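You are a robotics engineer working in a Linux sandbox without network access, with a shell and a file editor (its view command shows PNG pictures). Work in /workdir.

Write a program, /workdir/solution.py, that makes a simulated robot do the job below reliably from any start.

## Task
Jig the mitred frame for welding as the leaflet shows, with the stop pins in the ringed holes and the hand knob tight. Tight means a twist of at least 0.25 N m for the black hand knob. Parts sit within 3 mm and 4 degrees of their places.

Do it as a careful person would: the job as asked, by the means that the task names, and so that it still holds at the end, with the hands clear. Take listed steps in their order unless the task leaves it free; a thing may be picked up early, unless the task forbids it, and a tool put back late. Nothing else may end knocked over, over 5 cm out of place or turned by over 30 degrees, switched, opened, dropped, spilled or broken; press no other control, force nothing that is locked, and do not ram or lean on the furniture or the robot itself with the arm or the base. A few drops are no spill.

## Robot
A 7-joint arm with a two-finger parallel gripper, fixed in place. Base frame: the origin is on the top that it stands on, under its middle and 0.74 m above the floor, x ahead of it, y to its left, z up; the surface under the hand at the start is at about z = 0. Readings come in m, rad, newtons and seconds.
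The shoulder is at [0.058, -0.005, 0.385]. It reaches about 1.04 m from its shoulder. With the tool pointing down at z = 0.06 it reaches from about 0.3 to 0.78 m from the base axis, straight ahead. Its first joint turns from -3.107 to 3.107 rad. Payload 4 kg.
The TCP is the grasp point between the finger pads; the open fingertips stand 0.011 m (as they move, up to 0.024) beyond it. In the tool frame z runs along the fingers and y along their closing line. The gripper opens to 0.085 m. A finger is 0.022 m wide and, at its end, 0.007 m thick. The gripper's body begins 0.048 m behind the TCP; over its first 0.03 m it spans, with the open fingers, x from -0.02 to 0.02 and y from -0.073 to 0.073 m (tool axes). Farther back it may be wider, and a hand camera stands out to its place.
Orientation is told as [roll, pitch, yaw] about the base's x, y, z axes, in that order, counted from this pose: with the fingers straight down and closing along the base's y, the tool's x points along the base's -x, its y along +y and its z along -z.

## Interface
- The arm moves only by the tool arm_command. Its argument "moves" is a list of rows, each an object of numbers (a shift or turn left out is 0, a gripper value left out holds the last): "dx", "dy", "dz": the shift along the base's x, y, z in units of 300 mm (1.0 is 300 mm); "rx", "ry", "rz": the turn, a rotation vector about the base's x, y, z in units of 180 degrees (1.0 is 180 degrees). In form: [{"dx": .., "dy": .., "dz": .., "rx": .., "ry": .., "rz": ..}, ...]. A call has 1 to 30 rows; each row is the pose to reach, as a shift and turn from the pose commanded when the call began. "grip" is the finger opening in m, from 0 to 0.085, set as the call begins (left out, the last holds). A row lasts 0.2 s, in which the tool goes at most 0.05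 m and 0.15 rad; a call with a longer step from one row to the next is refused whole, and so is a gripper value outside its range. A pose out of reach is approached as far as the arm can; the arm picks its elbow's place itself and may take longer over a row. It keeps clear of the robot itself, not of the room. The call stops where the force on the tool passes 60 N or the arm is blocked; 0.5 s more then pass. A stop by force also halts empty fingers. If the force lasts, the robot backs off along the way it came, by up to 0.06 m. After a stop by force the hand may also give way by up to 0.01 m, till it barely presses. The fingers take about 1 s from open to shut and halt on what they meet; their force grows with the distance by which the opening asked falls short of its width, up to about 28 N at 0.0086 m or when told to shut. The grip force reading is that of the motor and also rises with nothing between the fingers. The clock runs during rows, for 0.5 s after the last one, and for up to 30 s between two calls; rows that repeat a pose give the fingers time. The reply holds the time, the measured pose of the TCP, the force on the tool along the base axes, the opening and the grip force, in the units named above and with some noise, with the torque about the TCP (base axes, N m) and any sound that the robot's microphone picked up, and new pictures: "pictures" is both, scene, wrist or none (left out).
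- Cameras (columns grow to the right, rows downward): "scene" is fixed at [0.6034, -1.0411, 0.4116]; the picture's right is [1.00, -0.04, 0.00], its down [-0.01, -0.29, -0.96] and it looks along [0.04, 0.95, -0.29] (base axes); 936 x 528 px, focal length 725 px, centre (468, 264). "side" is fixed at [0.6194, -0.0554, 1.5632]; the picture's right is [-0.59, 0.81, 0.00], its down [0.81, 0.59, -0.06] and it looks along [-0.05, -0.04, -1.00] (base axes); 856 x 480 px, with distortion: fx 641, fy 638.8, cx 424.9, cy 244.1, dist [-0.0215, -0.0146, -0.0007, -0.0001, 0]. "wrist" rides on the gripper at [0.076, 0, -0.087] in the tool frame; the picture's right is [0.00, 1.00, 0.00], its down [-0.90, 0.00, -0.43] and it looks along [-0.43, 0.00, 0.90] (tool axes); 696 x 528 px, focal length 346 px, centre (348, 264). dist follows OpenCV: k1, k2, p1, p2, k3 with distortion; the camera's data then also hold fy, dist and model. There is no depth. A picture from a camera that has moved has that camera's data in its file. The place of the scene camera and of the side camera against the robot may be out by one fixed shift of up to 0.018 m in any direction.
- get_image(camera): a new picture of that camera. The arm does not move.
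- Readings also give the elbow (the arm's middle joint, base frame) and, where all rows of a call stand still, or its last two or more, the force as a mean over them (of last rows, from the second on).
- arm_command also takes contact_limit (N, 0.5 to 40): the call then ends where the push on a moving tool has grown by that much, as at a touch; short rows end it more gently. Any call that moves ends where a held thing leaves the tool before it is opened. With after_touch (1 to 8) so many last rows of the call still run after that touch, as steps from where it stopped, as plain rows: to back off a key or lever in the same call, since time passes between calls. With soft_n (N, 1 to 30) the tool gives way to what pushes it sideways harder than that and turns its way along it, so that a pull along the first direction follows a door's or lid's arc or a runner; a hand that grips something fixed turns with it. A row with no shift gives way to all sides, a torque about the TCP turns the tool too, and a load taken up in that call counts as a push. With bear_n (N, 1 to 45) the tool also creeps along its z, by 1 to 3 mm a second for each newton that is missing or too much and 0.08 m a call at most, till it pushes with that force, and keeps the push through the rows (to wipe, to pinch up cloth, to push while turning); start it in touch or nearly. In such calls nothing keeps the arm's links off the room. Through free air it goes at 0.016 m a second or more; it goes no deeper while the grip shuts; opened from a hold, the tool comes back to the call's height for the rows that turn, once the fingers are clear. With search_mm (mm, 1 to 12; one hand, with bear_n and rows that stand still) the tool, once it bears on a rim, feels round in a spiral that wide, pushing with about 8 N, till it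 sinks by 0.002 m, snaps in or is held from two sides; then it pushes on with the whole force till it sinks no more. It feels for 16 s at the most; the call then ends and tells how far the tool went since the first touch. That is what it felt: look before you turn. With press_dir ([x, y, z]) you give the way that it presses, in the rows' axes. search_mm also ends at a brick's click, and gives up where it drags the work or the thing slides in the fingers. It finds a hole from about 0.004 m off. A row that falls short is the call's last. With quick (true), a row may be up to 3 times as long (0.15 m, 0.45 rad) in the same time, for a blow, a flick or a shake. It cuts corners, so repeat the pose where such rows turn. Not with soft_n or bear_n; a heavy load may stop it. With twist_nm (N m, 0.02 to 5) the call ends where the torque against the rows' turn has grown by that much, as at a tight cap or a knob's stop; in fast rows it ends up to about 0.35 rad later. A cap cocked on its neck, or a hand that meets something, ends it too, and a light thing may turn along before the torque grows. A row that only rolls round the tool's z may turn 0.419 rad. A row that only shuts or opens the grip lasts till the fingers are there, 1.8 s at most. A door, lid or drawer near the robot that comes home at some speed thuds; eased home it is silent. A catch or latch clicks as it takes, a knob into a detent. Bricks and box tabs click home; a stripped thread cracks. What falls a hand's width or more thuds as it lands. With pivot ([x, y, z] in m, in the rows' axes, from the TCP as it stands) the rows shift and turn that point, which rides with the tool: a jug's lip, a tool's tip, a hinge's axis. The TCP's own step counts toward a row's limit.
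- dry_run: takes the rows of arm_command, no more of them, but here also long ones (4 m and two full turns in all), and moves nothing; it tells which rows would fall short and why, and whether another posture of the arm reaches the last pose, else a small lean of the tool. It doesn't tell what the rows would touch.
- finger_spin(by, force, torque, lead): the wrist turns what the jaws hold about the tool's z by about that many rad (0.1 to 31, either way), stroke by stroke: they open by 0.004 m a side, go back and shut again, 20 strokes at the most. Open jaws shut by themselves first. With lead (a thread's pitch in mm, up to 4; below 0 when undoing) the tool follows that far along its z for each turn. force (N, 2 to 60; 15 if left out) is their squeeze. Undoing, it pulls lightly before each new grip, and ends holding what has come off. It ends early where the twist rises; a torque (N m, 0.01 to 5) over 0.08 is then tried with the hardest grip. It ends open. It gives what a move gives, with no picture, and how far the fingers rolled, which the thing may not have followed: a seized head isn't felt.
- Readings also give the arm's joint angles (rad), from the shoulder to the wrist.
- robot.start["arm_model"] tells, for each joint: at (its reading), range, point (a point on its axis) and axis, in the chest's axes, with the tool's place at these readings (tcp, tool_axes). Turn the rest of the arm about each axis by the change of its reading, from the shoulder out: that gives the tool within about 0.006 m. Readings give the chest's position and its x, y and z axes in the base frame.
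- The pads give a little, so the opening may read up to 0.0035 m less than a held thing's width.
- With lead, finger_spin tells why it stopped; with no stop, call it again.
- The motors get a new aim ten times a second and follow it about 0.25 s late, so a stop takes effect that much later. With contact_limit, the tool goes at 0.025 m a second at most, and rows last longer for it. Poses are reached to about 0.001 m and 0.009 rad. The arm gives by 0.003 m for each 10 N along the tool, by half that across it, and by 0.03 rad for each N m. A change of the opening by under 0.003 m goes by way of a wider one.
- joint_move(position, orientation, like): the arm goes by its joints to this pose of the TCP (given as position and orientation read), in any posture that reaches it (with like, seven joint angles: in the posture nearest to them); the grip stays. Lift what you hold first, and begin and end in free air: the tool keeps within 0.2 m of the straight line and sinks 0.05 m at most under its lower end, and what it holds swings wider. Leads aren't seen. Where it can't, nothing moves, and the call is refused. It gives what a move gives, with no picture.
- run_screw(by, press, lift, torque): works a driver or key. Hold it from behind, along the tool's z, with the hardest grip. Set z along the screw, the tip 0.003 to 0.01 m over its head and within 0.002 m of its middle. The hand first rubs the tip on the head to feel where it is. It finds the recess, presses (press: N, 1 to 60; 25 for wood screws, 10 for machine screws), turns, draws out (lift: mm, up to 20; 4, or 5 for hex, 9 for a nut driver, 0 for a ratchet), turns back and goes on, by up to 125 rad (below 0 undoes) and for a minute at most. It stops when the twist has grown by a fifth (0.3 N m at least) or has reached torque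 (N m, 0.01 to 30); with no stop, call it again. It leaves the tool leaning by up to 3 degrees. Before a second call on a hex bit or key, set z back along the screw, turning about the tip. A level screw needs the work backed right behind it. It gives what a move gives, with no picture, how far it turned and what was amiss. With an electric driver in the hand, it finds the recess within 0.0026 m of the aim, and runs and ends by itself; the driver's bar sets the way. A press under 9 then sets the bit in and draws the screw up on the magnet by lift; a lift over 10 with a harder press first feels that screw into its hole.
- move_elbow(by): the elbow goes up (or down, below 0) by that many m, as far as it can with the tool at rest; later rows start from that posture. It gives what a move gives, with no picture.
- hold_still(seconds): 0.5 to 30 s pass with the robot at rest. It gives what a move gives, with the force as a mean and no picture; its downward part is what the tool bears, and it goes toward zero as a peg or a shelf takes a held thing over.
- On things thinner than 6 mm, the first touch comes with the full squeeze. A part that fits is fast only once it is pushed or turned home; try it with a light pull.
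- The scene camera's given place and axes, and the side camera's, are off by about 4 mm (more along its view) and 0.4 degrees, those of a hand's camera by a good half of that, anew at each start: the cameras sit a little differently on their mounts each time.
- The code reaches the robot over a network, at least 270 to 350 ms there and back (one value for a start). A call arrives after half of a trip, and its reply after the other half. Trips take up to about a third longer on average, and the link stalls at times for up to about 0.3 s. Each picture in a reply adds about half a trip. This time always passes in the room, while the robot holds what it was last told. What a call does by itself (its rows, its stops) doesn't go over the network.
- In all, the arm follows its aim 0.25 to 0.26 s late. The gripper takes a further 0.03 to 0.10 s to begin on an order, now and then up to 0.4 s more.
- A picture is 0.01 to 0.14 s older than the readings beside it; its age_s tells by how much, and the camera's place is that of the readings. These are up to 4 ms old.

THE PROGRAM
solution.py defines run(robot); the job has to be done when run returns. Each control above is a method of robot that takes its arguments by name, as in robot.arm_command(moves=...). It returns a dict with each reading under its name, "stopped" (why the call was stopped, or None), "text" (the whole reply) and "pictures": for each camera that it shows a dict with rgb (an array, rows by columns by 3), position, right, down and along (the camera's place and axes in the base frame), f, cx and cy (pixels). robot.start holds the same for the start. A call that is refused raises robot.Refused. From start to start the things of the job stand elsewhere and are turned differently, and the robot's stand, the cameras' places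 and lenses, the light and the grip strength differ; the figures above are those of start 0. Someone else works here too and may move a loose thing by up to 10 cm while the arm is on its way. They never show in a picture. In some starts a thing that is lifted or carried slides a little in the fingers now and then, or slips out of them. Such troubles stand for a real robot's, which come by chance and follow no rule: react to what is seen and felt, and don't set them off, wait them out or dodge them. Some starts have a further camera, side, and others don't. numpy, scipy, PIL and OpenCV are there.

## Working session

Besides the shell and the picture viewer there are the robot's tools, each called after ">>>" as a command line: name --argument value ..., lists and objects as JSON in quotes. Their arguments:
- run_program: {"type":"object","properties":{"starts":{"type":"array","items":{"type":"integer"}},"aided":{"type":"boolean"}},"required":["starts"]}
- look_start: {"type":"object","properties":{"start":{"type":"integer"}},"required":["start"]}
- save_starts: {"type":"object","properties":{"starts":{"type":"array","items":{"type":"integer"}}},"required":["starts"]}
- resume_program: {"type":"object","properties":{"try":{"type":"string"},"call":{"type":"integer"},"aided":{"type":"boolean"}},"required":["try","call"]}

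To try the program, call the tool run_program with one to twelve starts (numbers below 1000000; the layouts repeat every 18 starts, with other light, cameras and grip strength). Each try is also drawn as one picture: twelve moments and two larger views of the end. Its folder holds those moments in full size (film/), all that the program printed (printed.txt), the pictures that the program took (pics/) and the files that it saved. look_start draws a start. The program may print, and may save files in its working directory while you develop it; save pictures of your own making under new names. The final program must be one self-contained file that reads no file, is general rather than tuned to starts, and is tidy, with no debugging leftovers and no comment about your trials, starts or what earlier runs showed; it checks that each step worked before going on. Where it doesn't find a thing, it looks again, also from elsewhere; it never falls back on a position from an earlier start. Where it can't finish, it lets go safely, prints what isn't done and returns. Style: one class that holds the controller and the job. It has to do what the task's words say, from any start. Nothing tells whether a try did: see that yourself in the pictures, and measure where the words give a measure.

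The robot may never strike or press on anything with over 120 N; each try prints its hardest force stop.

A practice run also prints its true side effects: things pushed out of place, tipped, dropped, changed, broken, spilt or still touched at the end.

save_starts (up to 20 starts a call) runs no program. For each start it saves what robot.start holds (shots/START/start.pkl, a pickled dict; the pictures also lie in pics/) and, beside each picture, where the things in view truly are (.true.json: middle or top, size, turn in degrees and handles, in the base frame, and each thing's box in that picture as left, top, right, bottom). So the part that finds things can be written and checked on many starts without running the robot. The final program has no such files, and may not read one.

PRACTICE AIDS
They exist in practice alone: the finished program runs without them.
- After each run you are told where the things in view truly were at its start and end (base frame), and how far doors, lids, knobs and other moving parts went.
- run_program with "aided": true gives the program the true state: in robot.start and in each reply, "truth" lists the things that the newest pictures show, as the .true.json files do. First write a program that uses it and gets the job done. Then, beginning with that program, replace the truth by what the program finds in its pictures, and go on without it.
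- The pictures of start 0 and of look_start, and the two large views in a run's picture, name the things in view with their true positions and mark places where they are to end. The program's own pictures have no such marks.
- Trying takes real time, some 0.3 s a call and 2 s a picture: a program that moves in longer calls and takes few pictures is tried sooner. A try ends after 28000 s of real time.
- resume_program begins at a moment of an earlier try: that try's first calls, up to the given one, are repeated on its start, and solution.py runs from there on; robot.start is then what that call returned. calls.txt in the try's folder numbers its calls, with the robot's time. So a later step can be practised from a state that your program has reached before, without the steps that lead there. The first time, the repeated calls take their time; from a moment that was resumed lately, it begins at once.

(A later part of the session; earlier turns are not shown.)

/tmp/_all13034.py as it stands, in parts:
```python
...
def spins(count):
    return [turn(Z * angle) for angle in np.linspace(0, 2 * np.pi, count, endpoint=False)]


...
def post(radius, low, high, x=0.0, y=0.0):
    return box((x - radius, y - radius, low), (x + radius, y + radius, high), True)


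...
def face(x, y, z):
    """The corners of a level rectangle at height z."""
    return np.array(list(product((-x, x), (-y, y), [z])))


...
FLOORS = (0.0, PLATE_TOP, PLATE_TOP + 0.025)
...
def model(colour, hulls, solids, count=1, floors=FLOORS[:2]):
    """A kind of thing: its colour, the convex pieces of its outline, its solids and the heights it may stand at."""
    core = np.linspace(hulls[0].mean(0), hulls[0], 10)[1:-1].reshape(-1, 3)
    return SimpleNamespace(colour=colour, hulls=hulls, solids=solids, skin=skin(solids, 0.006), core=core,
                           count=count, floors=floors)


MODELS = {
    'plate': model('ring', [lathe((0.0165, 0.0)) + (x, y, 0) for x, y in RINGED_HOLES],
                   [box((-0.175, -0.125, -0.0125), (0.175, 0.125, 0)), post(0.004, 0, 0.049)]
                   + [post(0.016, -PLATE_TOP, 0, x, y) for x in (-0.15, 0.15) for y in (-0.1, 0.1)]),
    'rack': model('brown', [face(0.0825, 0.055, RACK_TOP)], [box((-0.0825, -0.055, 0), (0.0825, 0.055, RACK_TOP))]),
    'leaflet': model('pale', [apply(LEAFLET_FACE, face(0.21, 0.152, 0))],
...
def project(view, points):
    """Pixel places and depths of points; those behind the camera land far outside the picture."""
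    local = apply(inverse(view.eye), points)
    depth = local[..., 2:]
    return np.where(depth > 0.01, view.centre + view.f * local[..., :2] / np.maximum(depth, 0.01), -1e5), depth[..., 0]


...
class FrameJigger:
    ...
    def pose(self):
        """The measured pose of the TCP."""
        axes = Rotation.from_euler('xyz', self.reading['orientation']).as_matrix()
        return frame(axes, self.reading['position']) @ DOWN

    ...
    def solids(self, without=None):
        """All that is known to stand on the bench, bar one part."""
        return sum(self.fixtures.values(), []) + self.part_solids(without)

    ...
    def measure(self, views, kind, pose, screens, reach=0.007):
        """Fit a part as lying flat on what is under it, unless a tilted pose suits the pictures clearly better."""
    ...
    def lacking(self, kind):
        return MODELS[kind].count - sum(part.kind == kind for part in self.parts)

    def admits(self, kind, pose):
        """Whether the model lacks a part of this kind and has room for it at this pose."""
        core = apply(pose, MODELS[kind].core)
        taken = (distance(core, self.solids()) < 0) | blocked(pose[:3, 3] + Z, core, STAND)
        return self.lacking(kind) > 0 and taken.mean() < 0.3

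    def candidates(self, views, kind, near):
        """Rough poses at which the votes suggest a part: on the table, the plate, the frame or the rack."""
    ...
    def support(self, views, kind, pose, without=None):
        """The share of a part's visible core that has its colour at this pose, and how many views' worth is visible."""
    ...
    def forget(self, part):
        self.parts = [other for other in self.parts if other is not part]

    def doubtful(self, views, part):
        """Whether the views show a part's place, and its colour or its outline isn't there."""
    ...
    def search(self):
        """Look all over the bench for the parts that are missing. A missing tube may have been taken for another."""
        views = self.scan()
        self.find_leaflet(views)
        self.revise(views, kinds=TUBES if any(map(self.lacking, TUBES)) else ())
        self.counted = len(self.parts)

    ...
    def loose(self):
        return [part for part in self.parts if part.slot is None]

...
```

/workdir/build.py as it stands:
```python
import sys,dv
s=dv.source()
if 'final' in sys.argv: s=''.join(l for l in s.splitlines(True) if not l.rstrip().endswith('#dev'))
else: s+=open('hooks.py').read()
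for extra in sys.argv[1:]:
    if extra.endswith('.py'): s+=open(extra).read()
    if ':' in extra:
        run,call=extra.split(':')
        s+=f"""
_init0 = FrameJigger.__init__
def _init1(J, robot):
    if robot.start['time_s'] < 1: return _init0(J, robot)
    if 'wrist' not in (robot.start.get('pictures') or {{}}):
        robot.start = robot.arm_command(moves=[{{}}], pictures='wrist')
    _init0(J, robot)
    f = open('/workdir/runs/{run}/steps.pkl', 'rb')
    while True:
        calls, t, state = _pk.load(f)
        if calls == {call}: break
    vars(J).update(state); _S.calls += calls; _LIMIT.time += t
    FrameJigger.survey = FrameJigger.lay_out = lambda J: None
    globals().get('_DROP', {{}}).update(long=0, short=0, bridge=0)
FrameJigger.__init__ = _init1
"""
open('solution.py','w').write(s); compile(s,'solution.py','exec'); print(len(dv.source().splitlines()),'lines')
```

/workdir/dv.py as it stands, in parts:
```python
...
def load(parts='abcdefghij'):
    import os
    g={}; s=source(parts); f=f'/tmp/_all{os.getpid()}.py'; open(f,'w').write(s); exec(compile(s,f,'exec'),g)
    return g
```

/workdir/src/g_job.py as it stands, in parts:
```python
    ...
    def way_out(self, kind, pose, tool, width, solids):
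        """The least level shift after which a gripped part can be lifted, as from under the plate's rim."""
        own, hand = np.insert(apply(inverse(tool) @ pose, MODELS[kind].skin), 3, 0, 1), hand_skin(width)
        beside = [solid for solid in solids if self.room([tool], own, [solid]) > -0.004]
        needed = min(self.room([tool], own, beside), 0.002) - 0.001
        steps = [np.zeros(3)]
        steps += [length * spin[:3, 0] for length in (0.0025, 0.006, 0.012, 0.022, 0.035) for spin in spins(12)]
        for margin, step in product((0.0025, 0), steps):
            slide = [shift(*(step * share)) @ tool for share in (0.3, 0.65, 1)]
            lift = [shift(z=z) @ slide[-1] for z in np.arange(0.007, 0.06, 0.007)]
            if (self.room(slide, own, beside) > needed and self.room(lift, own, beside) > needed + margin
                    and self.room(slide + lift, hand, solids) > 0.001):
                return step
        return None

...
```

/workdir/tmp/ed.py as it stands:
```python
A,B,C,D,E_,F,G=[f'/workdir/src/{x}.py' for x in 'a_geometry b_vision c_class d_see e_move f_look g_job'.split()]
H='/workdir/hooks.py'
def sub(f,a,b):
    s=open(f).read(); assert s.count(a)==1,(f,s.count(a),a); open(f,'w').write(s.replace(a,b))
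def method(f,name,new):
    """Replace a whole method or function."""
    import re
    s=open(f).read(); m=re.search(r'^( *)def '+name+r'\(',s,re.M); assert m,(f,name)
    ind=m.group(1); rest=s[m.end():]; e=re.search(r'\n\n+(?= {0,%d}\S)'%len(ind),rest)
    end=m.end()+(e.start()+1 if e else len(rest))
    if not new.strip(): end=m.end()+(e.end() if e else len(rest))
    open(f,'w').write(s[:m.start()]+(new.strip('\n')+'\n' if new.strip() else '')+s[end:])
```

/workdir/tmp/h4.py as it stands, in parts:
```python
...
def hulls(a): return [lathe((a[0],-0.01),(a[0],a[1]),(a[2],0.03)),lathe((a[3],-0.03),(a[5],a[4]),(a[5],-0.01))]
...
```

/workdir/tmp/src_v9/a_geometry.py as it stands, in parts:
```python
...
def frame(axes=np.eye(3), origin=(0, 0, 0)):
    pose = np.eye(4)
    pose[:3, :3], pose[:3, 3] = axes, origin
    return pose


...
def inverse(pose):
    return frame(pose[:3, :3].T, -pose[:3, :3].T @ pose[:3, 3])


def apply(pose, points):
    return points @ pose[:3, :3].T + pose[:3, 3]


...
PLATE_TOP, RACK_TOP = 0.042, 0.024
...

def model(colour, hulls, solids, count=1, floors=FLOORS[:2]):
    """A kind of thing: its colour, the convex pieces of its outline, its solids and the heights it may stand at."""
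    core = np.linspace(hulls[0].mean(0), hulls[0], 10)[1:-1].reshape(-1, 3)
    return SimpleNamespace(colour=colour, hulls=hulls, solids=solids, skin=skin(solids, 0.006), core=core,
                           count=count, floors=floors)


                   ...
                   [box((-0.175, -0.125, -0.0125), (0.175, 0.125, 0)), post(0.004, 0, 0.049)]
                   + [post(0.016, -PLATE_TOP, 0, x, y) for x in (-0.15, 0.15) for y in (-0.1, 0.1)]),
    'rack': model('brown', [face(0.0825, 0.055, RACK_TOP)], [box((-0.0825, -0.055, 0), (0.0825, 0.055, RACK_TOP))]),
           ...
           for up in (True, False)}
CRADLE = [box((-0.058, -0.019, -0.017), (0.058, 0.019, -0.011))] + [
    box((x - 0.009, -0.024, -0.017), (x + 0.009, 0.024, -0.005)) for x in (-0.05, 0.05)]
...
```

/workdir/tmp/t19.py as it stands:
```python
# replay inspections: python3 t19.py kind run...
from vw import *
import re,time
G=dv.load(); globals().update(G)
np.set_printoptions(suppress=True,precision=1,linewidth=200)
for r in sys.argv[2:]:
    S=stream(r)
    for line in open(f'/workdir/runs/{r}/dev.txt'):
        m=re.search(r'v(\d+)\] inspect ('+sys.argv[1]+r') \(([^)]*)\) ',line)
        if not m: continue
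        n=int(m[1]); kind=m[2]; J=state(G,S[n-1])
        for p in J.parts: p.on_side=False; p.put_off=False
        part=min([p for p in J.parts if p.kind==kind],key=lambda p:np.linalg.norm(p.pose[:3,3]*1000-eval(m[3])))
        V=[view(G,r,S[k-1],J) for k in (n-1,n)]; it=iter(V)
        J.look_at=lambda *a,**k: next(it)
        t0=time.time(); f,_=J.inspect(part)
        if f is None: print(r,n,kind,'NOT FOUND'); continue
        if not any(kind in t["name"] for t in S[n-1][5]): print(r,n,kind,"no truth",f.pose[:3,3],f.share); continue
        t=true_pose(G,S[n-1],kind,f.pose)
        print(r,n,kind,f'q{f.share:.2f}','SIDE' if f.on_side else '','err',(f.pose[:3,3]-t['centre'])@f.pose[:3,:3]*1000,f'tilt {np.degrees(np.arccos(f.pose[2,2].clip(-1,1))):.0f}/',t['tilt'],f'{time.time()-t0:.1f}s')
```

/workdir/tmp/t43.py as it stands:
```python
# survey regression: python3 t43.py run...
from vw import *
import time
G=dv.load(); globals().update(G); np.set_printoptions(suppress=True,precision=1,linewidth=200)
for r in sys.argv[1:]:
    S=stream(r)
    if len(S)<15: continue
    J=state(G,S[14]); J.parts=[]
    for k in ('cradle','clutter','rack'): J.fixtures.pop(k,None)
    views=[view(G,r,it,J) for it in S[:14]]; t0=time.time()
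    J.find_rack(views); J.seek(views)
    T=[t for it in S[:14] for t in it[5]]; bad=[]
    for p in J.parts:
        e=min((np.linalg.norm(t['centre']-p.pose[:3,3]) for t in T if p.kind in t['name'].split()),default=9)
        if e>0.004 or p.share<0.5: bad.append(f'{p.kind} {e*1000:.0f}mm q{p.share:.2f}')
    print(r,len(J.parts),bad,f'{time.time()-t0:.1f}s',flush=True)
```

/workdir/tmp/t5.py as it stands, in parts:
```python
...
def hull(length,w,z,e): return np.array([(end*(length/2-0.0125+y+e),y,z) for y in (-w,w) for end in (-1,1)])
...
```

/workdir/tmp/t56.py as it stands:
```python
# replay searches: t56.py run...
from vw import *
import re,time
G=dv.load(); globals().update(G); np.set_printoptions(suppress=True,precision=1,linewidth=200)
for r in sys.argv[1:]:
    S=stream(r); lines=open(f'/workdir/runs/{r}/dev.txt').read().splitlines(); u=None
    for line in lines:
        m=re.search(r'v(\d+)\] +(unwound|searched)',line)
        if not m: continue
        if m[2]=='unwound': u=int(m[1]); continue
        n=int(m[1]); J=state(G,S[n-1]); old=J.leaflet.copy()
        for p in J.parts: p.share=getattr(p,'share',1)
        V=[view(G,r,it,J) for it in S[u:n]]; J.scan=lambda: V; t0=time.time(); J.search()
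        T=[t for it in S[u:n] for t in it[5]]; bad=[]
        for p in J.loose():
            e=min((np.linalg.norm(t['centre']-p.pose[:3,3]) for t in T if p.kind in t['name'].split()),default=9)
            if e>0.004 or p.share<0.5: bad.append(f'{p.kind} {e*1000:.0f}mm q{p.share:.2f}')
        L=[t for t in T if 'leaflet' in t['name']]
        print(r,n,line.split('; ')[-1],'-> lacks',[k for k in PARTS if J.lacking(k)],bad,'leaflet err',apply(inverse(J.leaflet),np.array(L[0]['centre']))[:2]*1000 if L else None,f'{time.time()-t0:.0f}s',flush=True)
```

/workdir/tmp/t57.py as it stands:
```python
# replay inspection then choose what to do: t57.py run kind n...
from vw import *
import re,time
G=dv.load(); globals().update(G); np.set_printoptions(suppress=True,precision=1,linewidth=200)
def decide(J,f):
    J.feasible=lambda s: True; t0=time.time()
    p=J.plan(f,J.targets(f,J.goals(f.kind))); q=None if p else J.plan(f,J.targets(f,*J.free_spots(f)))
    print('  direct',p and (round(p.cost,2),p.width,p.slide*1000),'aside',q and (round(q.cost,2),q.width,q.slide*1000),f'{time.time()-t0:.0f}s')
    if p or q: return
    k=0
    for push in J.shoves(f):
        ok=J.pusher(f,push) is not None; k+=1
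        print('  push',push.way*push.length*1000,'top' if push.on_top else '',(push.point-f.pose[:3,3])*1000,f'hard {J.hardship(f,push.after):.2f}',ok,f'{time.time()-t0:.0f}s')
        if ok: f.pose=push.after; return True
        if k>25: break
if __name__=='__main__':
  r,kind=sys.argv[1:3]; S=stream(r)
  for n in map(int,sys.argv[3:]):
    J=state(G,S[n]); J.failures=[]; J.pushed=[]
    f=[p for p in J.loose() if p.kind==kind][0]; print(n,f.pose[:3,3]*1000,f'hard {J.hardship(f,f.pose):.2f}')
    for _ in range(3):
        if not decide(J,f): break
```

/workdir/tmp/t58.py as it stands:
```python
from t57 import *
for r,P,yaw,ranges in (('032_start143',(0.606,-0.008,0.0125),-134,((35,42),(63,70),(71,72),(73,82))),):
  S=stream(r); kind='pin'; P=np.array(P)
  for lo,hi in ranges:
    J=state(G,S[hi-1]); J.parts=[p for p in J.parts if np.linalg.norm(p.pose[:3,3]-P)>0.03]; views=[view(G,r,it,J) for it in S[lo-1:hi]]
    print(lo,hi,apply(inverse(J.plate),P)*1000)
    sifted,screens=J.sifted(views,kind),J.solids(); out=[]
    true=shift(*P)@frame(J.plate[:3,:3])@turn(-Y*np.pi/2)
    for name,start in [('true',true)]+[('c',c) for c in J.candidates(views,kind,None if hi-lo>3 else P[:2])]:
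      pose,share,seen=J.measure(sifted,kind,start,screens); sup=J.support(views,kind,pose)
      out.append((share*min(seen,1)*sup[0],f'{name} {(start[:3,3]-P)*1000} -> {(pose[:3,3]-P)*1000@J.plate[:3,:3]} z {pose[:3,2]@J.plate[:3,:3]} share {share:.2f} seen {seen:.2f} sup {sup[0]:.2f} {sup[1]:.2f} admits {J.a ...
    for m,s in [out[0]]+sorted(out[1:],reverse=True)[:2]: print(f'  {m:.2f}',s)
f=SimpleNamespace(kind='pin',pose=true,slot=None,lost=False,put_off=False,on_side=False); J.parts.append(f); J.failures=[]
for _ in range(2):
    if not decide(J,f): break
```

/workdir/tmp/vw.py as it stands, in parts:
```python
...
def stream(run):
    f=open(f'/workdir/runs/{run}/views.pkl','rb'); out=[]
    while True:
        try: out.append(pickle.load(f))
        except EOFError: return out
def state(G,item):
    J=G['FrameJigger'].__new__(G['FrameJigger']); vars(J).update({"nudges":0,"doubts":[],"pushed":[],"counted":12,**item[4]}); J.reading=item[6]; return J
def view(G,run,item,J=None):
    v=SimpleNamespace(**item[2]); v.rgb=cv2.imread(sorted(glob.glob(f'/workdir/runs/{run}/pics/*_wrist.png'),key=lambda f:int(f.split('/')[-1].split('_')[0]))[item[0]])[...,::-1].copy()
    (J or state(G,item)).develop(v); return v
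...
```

View /workdir/tmp/o.png

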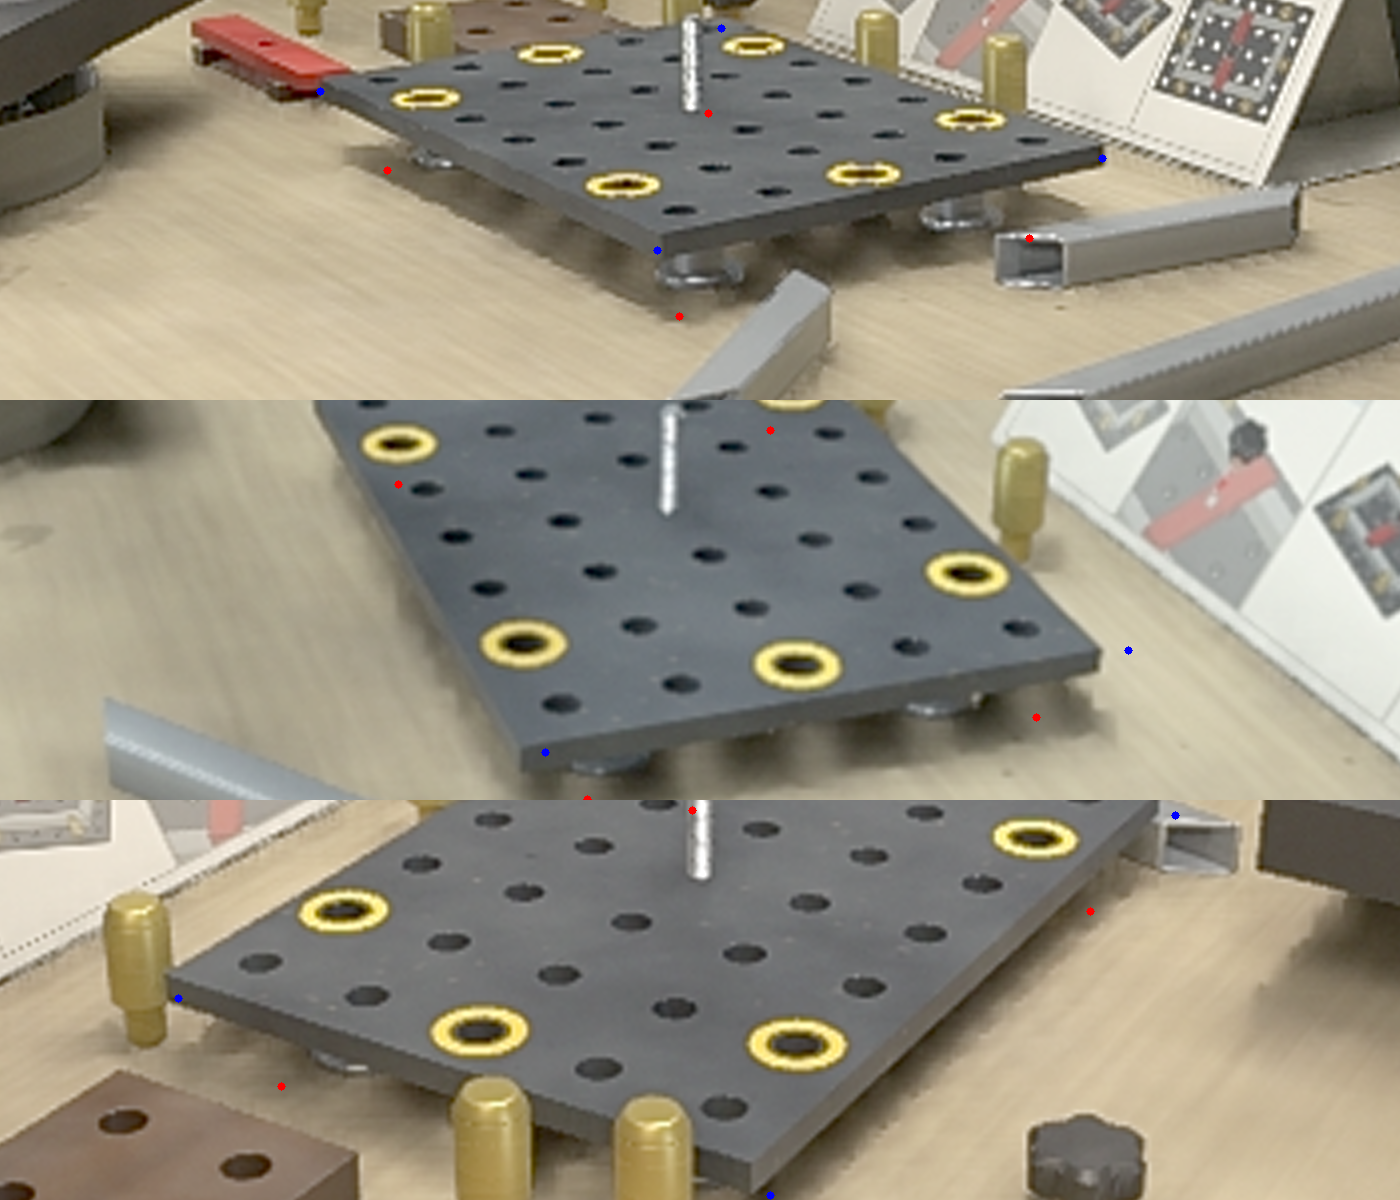

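```bash
cd /workdir/tmp && python3 - <<'E'
from vw import *
import json
G=dv.load(); globals().update(G); np.set_printoptions(suppress=True,precision=0)
for i,(r,px) in enumerate((('032_start143',[(700,273),(962,217),(447,157),(660,234),(1102,147)]),('032_start138',[(607,360),(942,302),(522,345),(1099,250)]),('032_start130',[(352,258),(170,170),(752,360)]))):
    S=stream(r); J=state(G,S[14]); j=json.load(open(f'/workdir/runs/{r}/pics/000_scene.json'))
    eye=frame(np.column_stack([j[k] for k in ('right','down','along')]),j['position']); v=SimpleNamespace(eye=eye,f=j['f'],centre=np.array([j['cx'],j['cy']]))
    P=[(x,y,-PLATE_TOP) for x in (-.15,.15) for y in (-.1,.1)]+[(x,y,0) for x in (-.175,.175) for y in (-.125,.125)]
    c=(project(v,apply(J.plate,np.array(P)))[0]*4).mean(0).astype(int); o=np.array([max(c[0]-700,0),max(c[1]-170,0)])
    for n,u in enumerate(px):
        ray=eye[:3,:3]@np.r_[((u+o)/4-v.centre)/v.f,1]; z=J.plate[2,3] if n>=len(px)-2 else J.table+0.003
        print(r,'corner' if n>=len(px)-2 else 'foot',apply(inverse(J.plate),eye[:3,3]+ray*(z-eye[2,3])/ray[2])[:2]*1000)
E
sed -n '/^def shape_at/,/^def /p' ../src/a_geometry.py; grep -n "\.core" ../src/*.py | cut -c1-170
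```

```text
032_start143 foot [109. -64.]
032_start143 foot [109.  89.]
032_start143 foot [-146.  -67.]
032_start143 corner [ 155. -112.]
032_start143 corner [158. 139.]
032_start138 foot [129. -85.]
032_start138 foot [131.  65.]
032_start138 corner [ 167. -132.]
032_start138 corner [171. 114.]
032_start130 foot [-123.   88.]
032_start130 corner [-159.  143.]
032_start130 corner [-160. -110.]
def shape_at(kind, pose):
    """The model of a part at this pose: a bridge that stands on its edge shows its narrow face."""
    return ON_EDGE[pose[2, 1] > 0] if kind == 'bridge' and abs(pose[2, 1]) > 0.7 else MODELS[kind]


def grips(width, points, pitches, depths, rolls={0: 0}, bases=(np.eye(4),)):
../src/b_vision.py:93:    core = MODELS[kind].core
../src/d_see.py:158:        tilted = np.ptp(apply(free[0], shape.core) - apply(levelled(kind, free[0]), shape.core), axis=0).max() > 0.004
../src/d_see.py:192:        core = apply(pose, MODELS[kind].core)
../src/d_see.py:257:        found = hits(shape.colour, shape.core, shape.solids[1:] if tumbled(kind, pose) else ())
../src/d_see.py:259:        return min(np.mean(found or 0), np.mean(hub + [True] * 10)), len(found) / len(shape.core)
../src/g_job.py:259:        under = blocked(pose[:3, 3] + Z, apply(pose, MODELS[part.kind].core), self.fixtures['plate']).mean()
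```

```bash
cd /workdir/tmp && cat > e32.py <<'E'
from ed import *
sub(A,"[post(0.016, -PLATE_TOP, 0, x, y) for x in (-0.15, 0.15) for y in (-0.1, 0.1)]","[post(0.016, -PLATE_TOP, 0, x, y) for x in (-0.125, 0.125) for y in (-0.075, 0.075)]")
sub(A,'''def model(colour, hulls, solids, count=1, floors=FLOORS[:2]):
    """A kind of thing: its colour, the convex pieces of its outline, its solids and the heights it may stand at."""
    core = np.linspace(hulls[0].mean(0), hulls[0], 10)[1:-1].reshape(-1, 3)
''','''def model(colour, hulls, solids, count=1, floors=FLOORS[:2], cored=1):
    """A kind of thing: its colour, the convex pieces of its outline, its solids and the heights it may stand at.

    Its core, at which the colour is tested, fills so many of the pieces.
    """
    core = np.vstack([np.linspace(hull.mean(0), hull, 10)[1:-1].reshape(-1, 3) for hull in hulls[:cored]])
''')
sub(A,'''CRADLE = [''','''LYING_PIN = model('brass', MODELS['pin'].hulls, MODELS['pin'].solids, cored=2)
CRADLE = [''')
sub(A,'''    """The model of a part at this pose: a bridge that stands on its edge shows its narrow face."""
''','''    """The model of a part at this pose: a lying pin shows its peg, and a bridge on its edge its narrow face."""
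    if kind == 'pin' and abs(pose[2, 2]) < 0.7:
        return LYING_PIN
''')
sub(G,'''        steps = [np.zeros(3)]
        steps += [length * spin[:3, 0] for length in (0.0025, 0.006, 0.012, 0.022, 0.035) for spin in spins(12)]
''','''        steps = [np.zeros(3)]
        steps += [length * spin[:3, 0] for length in (0.0025, 0.006, 0.012, 0.022, 0.035, 0.05) for spin in spins(12)]
''')
sub(G,"for share in (0.3, 0.65, 1)]","for share in (0.25, 0.5, 0.75, 1)]")
E
python3 e32.py; sed -i 's/^def state(G,item):/def state(G,item):\n    if "plate" in item[4]["fixtures"]: item[4]["fixtures"]["plate"]=G["placed"](item[4]["plate"],G["MODELS"]["plate"].solids)/' vw.py
(python3 t58.py | cut -c1-200 | head -24; python3 t56.py 032_start143 031_start121) > ra.txt 2>&1 &
python3 t19.py pin 032_start143 032_start139 032_start141 032_start135 032_start130 031_start121 031_start117 031_start120 031_start123 031_start125 031_start112 > rb.txt 2>&1; wait; cat ra.txt; grep -v "tilt 0/ 0" rb.txt | cut -c1-150; grep -c "tilt 0/ 0" rb.txt
```

```text
35 42 [164.1  97.7 -30.2]
  0.47 true [0. 0. 0.] -> [0.1 0.  0.4] z [-1. -0.  0.] share 0.72 seen 0.66 sup 0.98 0.85 admits True
  0.47 c [ 2.5 -5.5  0.7] -> [-0.4 -3.2  4.4] z [-1.  -0.1  0. ] share 0.76 seen 0.65 sup 0.93 0.84 admits True
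  0.27 c [ 2.5 -5.5  0.7] -> [-0.8 -1.8  0.4] z [ 1.   0.2 -0. ] share 0.41 seen 0.78 sup 0.85 0.51 admits True
63 70 [164.1  97.7 -30.2]
  0.83 true [0. 0. 0.] -> [ 0.2 -0.4  0.4] z [-1. -0.  0.] share 0.87 seen 1.29 sup 0.96 1.71 admits True
  0.83 c [-0.5 -5.5  0.7] -> [ 0.1 -0.6  0.4] z [-1.  -0.1  0. ] share 0.86 seen 1.29 sup 0.96 1.71 admits True
  0.40 c [-0.5 -5.5  0.7] -> [-0.5 -4.5  4.4] z [1.  0.1 0. ] share 0.46 seen 1.47 sup 0.87 1.28 admits True
71 72 [164.1  97.7 -30.2]
  0.59 true [0. 0. 0.] -> [ 0.3 -0.2  0.4] z [-1. -0. -0.] share 0.97 seen 0.61 sup 1.00 0.86 admits True
  0.59 c [ 3.5 -5.5  0.7] -> [ 0.3 -0.2  0.4] z [-1. -0. -0.] share 0.97 seen 0.61 sup 1.00 0.86 admits True
  0.20 c [ 3.5 -5.5  0.7] -> [-0.   3.5  0.4] z [1. 0. 0.] share 0.39 seen 0.68 sup 0.76 0.52 admits True
73 82 [164.1  97.7 -30.2]
  0.49 true [0. 0. 0.] -> [ 0.3 -0.4  0.4] z [-1. -0. -0.] share 0.68 seen 0.74 sup 0.97 0.89 admits True
  0.49 c [ 2.5 -5.5  0.7] -> [0.2 0.5 0.4] z [-1.  0.  0.] share 0.70 seen 0.72 sup 0.97 0.89 admits True
  0.23 c [ 2.5 -5.5  0.7] -> [-0.  -4.5  0.4] z [ 1. -0.  0.] share 0.34 seen 0.94 sup 0.73 0.54 admits True
  direct None aside (np.float64(4.13), np.float64(0.0155), array([43.3, 25. ,  0. ])) 15s
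032_start143 27 lacks [] -> lacks [] [] leaflet err [-0.4 -0.8] 6s
032_start143 42 lacks ['pin'] -> lacks [] ['pin 1mm q0.46'] leaflet err [-0.5 -0.7] 8s
032_start143 70 lacks [] -> lacks [] [] leaflet err [-0.3 -1.1] 3s
032_start143 82 lacks ['pin'] -> lacks [] ['pin 1mm q0.49'] leaflet err [-0.3 -1. ] 3s
031_start121 36 lacks ['pin'] -> lacks ['pin'] ['pin 4mm q0.81'] leaflet err [-0.6 -0.7] 7s
031_start121 66 lacks ['pin'] -> lacks ['pin'] [] leaflet err [-0.4 -1.6] 2s
031_start121 74 lacks ['pin'] -> lacks ['pin'] [] leaflet err [-0.3 -0.5] 2s
031_start121 84 lacks ['pin'] -> lacks ['pin'] [] leaflet err [-0.6 -1.8] 2s
032_start143 29 pin q0.58  err [-0.9  0.1 -0.2] tilt 90/ 90 0.8s
032_start143 32 pin q0.92  err [ 0.3 -2.8 -0.2] tilt 10/ 17 0.9s
032_start143 44 pin q0.93  err [ 0.5 -0.3 -0.9] tilt 18/ 17 0.9s
032_start143 72 pin NOT FOUND
032_start139 28 pin NOT FOUND
032_start141 19 pin q0.88  err [0.6 0.4 0.4] tilt 90/ 90 0.6s
032_start141 21 pin q0.98  err [0.6 0.1 0.2] tilt 90/ 90 0.9s
032_start141 26 pin q0.89  err [0.6 0.3 0.2] tilt 90/ 90 0.6s
032_start141 36 pin q0.92  err [ 0.6  0.3 -0.4] tilt 90/ 90 0.7s
032_start141 38 pin q0.99  err [ 0.6 -0.6  0.3] tilt 90/ 90 3.3s
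032_start141 56 pin q0.98  err [ 0.6 -0.4  0.3] tilt 90/ 90 0.5s
032_start141 60 pin q0.99  err [0.6 0.  0.1] tilt 90/ 90 0.4s
032_start141 64 pin q0.97  err [ 0.6  0.3 -0.5] tilt 90/ 90 0.5s
032_start141 68 pin q1.00  err [-0.4  0.1  0.2] tilt 90/ 90 0.4s
032_start135 24 pin q0.98  err [ 0.  -0.6 -0.1] tilt 23/ 23 1.9s
032_start135 27 pin q0.93  err [-0.3  0.7 -0. ] tilt 90/ 91 1.0s
032_start135 29 pin q0.94  err [-0.3  0.6  0.1] tilt 90/ 91 1.5s
032_start135 32 pin q0.91  err [ 0.7  0.4 -0.1] tilt 90/ 90 1.4s
032_start135 34 pin q0.98  err [ 0.7  0.4 -0.1] tilt 90/ 90 1.5s
032_start135 37 pin q0.97  err [ 0.7 -0.   0. ] tilt 90/ 90 1.5s
032_start130 19 pin q0.95  err [ 0.8 -0.5 -0.3] tilt 90/ 90 1.9s
032_start130 21 pin q0.99  err [ 0.8 -0.6 -0.2] tilt 90/ 90 1.6s
032_start130 32 pin q0.97  err [ 0.8 -0.1  0.1] tilt 90/ 90 1.4s
032_start130 34 pin q1.00  err [ 0.8 -0.2 -0.1] tilt 90/ 90 1.3s
031_start121 23 pin q0.38  err [-30.3  17.3  42.2] tilt 180/ 0 1.1s
031_start121 46 pin NOT FOUND
031_start121 56 pin NOT FOUND
031_start117 22 pin q0.88  err [ 0.3 -0.7 -0.4] tilt 90/ 90 0.5s
031_start117 24 pin q0.96  err [ 0.3 -0.4 -0.5] tilt 90/ 90 0.5s
031_start117 30 pin q0.98  err [ 0.  -0.5  0.1] tilt 23/ 23 1.2s
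031_start117 33 pin q0.93  err [-0.7  0.1 -0.5] tilt 90/ 90 0.9s
031_start117 35 pin q0.99  err [-0.7  0.3 -0.5] tilt 90/ 90 1.3s
031_start117 38 pin q0.93  err [ 0.3  0.3 -0.2] tilt 90/ 90 1.2s
031_start117 40 pin q0.97  err [ 0.3  0.3 -0.5] tilt 90/ 90 1.3s
031_start117 64 pin q0.97  err [ 0.3 -0.3 -0.3] tilt 90/ 90 0.5s
031_start117 68 pin q0.99  err [-0.7 -0.  -0.4] tilt 90/ 90 0.5s
031_start120 23 pin q0.76  err [ 0.4 -0.6  0.3] tilt 90/ 90 1.4s
031_start120 25 pin q0.95  err [ 0.4 -0.3  0.1] tilt 90/ 90 1.4s
031_start120 30 pin q0.86  err [ 0.4 -0.4 -0.2] tilt 90/ 90 1.2s
031_start120 32 pin q0.97  err [ 0.4 -0.6  0.1] tilt 90/ 90 1.2s
031_start120 48 pin q0.95  err [ 0.4 -0.3 -0.1] tilt 90/ 90 1.3s
031_start120 52 pin q0.98  err [ 0.4 -0.4 -0.1] tilt 90/ 90 0.6s
031_start123 44 pin q0.85  err [ 0.  -0.5 -0.5] tilt 90/ 90 0.5s
031_start123 46 pin q0.97  err [ 0.  -0.3 -0.5] tilt 90/ 90 0.4s
031_start123 50 pin q0.99  err [ 0.   0.4 -0.2] tilt 90/ 90 0.6s
031_start125 31 pin q0.66  err [1.2 0.2 0.1] tilt 90/ 90 0.4s
031_start125 33 pin q0.98  err [ 1.2 -0.3 -0.1] tilt 90/ 90 0.6s
031_start112 23 pin q0.95  err [-0.2 -0.1  0.1] tilt 90/ 90 1.3s
031_start112 25 pin q0.97  err [-0.2 -0.  -0.2] tilt 90/ 90 1.8s
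031_start112 44 pin q0.81  err [-0.2  0.  -0.2] tilt 90/ 90 0.6s
031_start112 46 pin q0.87  err [-0.2  0.1 -0.2] tilt 90/ 90 0.4s
031_start112 50 pin q0.99  err [-1.2 -0.7 -0.1] tilt 90/ 90 0.5s
73
```

```bash
cd /workdir/tmp && grep -n "v2[1-4]\]" ../runs/031_start121/dev.txt | cut -c1-160; cat > t59.py <<'E'
from t57 import *
def dbg(r,n,xyz):
    S=stream(r); J=state(G,S[n-1]); kind='pin'
    part=min([p for p in J.parts if p.kind==kind],key=lambda p:np.linalg.norm(p.pose[:3,3]*1000-xyz)); J.forget(part)
    views=[view(G,r,S[k-1],J) for k in (n-1,n)]
    print(r,n,'doubted',[(p.kind,p.pose[:3,3]*1000) for p in J.loose() if J.doubtful(views,p)],J.lacking(kind))
    sifted,screens=J.sifted(views,kind),J.solids(); out=[]
    for start in list(J.candidates(views,kind,part.pose[:2,3]))+[part.pose]:
      pose,share,seen=J.measure(sifted,kind,start,screens); sup=J.support(views,kind,pose); s2=J.support(J.sifted(views,kind,rings=False),kind,pose)
      out.append((share*min(seen,1)*sup[0],f'{apply(inverse(J.plate),pose[:3,3])*1000} z {pose[:3,2]@J.plate[:3,:3]} share {share:.2f} seen {seen:.2f} sup {sup[0]:.2f} {sup[1]:.2f} s2 {s2[0]:.2f} {s2[1]:.2f} admits {J.admits(kind,pose)}'))
    for m,s in sorted(out,reverse=True)[:4]: print(f'  {m:.2f}',s)
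    print([ (apply(inverse(J.plate),np.array(t['centre']))*1000,t['tilt']) for t in S[n-1][5] if 'pin' in t['name']])
dbg('032_start143',72,(602.5,-10.8,16.9))
import re
l=[l for l in open('/workdir/runs/031_start121/dev.txt') if 'v23] inspect pin' in l][0]
dbg('031_start121',23,eval(re.search(r'pin (\([^)]*\))',l)[1]))
E
python3 t59.py | cut -c1-330
```

```text
15:[ 170.4 c73 v21]  plan pin lean0 roll-64 grip(0.0,0.0,22.0) open43 slide0 goal(100.0,100.0,10.0) err(-0.1,-0.6,-0.2) tilt 0/0
16:[ 186.9 c84 v21]  picked w 0.0242 T [-0.04, -0.02, -0.02]
17:[ 188.8 c85 v21] FORCED DROP pin (-170.2,54.8,48.6)
19:[ 201.6 c94 v23] inspect pin (475.9,100.7,112.9) moved(-94.0,8.7,-83.1) q0.38 err(-30.1,-17.6,-42.2) tilt 180/0 known 12
032_start143 72 doubted [] 1
  0.21 [164.2  92.9 -29.7] z [ 1.  0. -0.] share 0.42 seen 0.67 sup 0.75 0.53 s2 0.75 0.53 admits True
[(array([-149.9,    0.2,    9.3]), 0), (array([-99.7,  99.9,   9.3]), 0), (array([164.1,  97.7, -30.7]), 90), (array([149.9,   0.1,   9.3]), 0), (array([ 100.4, -100.3,    9.3]), 0), (array([99.7, 99.8,  9.3]), 0)]
031_start121 23 doubted [] 1
  0.38 [-177.1   22.3  -12. ] z [-0. -0. -1.] share 0.45 seen 0.98 sup 0.85 0.41 s2 0.85 0.41 admits True
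  0.38 [-177.1   22.3  -12. ] z [-0. -0. -1.] share 0.45 seen 0.98 sup 0.85 0.41 s2 0.85 0.41 admits True
  0.24 [-181.3    6.9  -25.7] z [ 0.3  1.  -0. ] share 0.40 seen 0.86 sup 0.71 0.80 s2 0.71 0.80 admits True
  0.24 [-180.9    8.8  -29.7] z [-0.2 -1.  -0. ] share 0.33 seen 0.82 sup 0.89 0.54 s2 0.89 0.54 admits True
[(array([-350. ,   32.9,   -7.8]), 0), (array([-168.3,   56.1,   30.2]), 0), (array([-425.6,   53.4,  -11.8]), 0), (array([-304.5,  284.6,  -11.8]), 0), (array([100.3, -99.7,  10.2]), 0), (array([-267.9,  184.1,  -11.8]), 0)]
```

```bash
cd /workdir/tmp && sed -i 's/^    J.find_rack(views); J.seek(views)/    J.leaflet=None; J.fixtures.pop("leaflet"); J.find_leaflet(views[:10]); L=[t for it in S[:14] for t in it[5] if "leaflet" in t["name"]][0]; le=apply(inverse(J.leaflet),np.array(L["centre"]))[:2]*1000\n&/; s/print(r,len(J.parts),bad,/print(r,len(J.parts),bad,le,/' t43.py
( timeout 270 python3 t43.py 031_start120 032_start130 032_start135 032_start138 032_start139 032_start141 032_start143 019_start77; timeout 200 python3 t19.py 'long|short' 032_start130 032_start138 031_start125 ) > ra.txt 2>&1 &
( timeout 270 python3 t43.py 019_start81 020_start56 022_start60 022_start70 023_start83 024_start65 025_start102 026_start85;  timeout 200 python3 t19.py 'long|short' 032_start135 031_start117 031_start120 031_start123 ) > rb.txt 2>&1; wait
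cat ra.txt rb.txt | grep -v " err " | cut -c1-160; cat ra.txt rb.txt | grep " err " | python3 -c "
import sys,re
n=0
for l in sys.stdin:
    e=[abs(float(x)) for x in re.search(r'\[(.*)\]',l)[1].split()]; n+=1
    if max(e)>2.4: print(l.strip()[:140])
print(n,'inspections')"
```

```text
031_start120 12 [] [ 0.3 -1.5] 72.0s
032_start130 12 [] [ 1.9 -1.2] 138.9s
032_start138 45 long NOT FOUND
019_start81 12 [] [-1.3 -0.3] 46.5s
020_start56 12 [] [ 0.3 -0.5] 37.7s
022_start60 12 [] [-0.4 -0.5] 75.7s
022_start70 12 [] [-0.7 -0.4] 33.3s
023_start83 12 [] [-0.3 -0.7] 30.5s
024_start65 12 [] [ 0.3 -0.7] 31.3s
032_start130 63 long q0.72 SIDE err [0.6 2.7 0.4] tilt 8/ 95 7.3s
031_start125 69 long q0.72  err [-0.7 -1.6 -2.5] tilt 11/ 168 0.9s
031_start123 93 short q0.78  err [-2.   3.1 -2. ] tilt 15/ 21 5.3s
031_start123 95 short q0.66  err [-0.7  3.2  0.4] tilt 16/ 21 0.7s
118 inspections
```

```bash
cd /workdir && cmp solution.py tmp/final_v8.py && echo v8-in-place; grep -n "v4[3-7]\]" runs/032_start138/dev.txt | cut -c1-170; ps aux | grep -c "t43\|t19"; uptime
```

```text
v8-in-place
53:[ 424.4 c223 v43]  plan long lean0 roll78 grip(0.0,0.0,16.5) open43 slide0 goal(0.0,75.0,12.5) err(-0.2,0.2,-0.2) tilt 0/0 dyaw 0.0
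54:[ 436.6 c230 v43]  picked w 0.0247 T [0.04, -0.01, 0.01]
55:[ 440.6 c231 v43] FORCED DROP long (188.7,20.9,86.2)
57:[ 453.5 c240 v45] inspect long (372.3,-439.3,148.9) NOT FOUND known 11
59:[ 462.1 c244 v45]  unwound [-0.557, 0.585, 0.152, 1.817, 0.37, 0.609, 0.222]
1
 16:17:38 up 21:12,  0 users,  load average: 0.01, 0.11, 0.48
```

```bash
cd /workdir && rm -rf tmp/src_v10 && cp -r src tmp/src_v10 && python3 build.py final && cp solution.py tmp/final_v10.py && awk 'length>120' solution.py | wc -l && python3 - <<'E'
import ast,re,collections
s=open('/workdir/solution.py').read(); t=ast.parse(s)
words=collections.Counter(re.findall(r'[A-Za-z_]\w*',s))
names=[n.name for n in ast.walk(t) if isinstance(n,(ast.FunctionDef,ast.ClassDef))]
names+=[x.id for n in ast.walk(t) if isinstance(n,ast.Assign) for tg in n.targets for x in ast.walk(tg) if isinstance(x,ast.Name)]
names+=[a.asname or a.name for n in ast.walk(t) if isinstance(n,(ast.Import,ast.ImportFrom)) for a in n.names]
print('unused',[n for n in set(names) if words[n]<2]); print('dev' , re.findall(r'#dev|noted|open\(|pickle|truth|\.share\b',s)); print(len(s.splitlines()))
E
diff tmp/final_v9.py solution.py | grep -c '^>'
```

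```text
1917 lines
0
unused ['__init__']
dev []
1911
55
```

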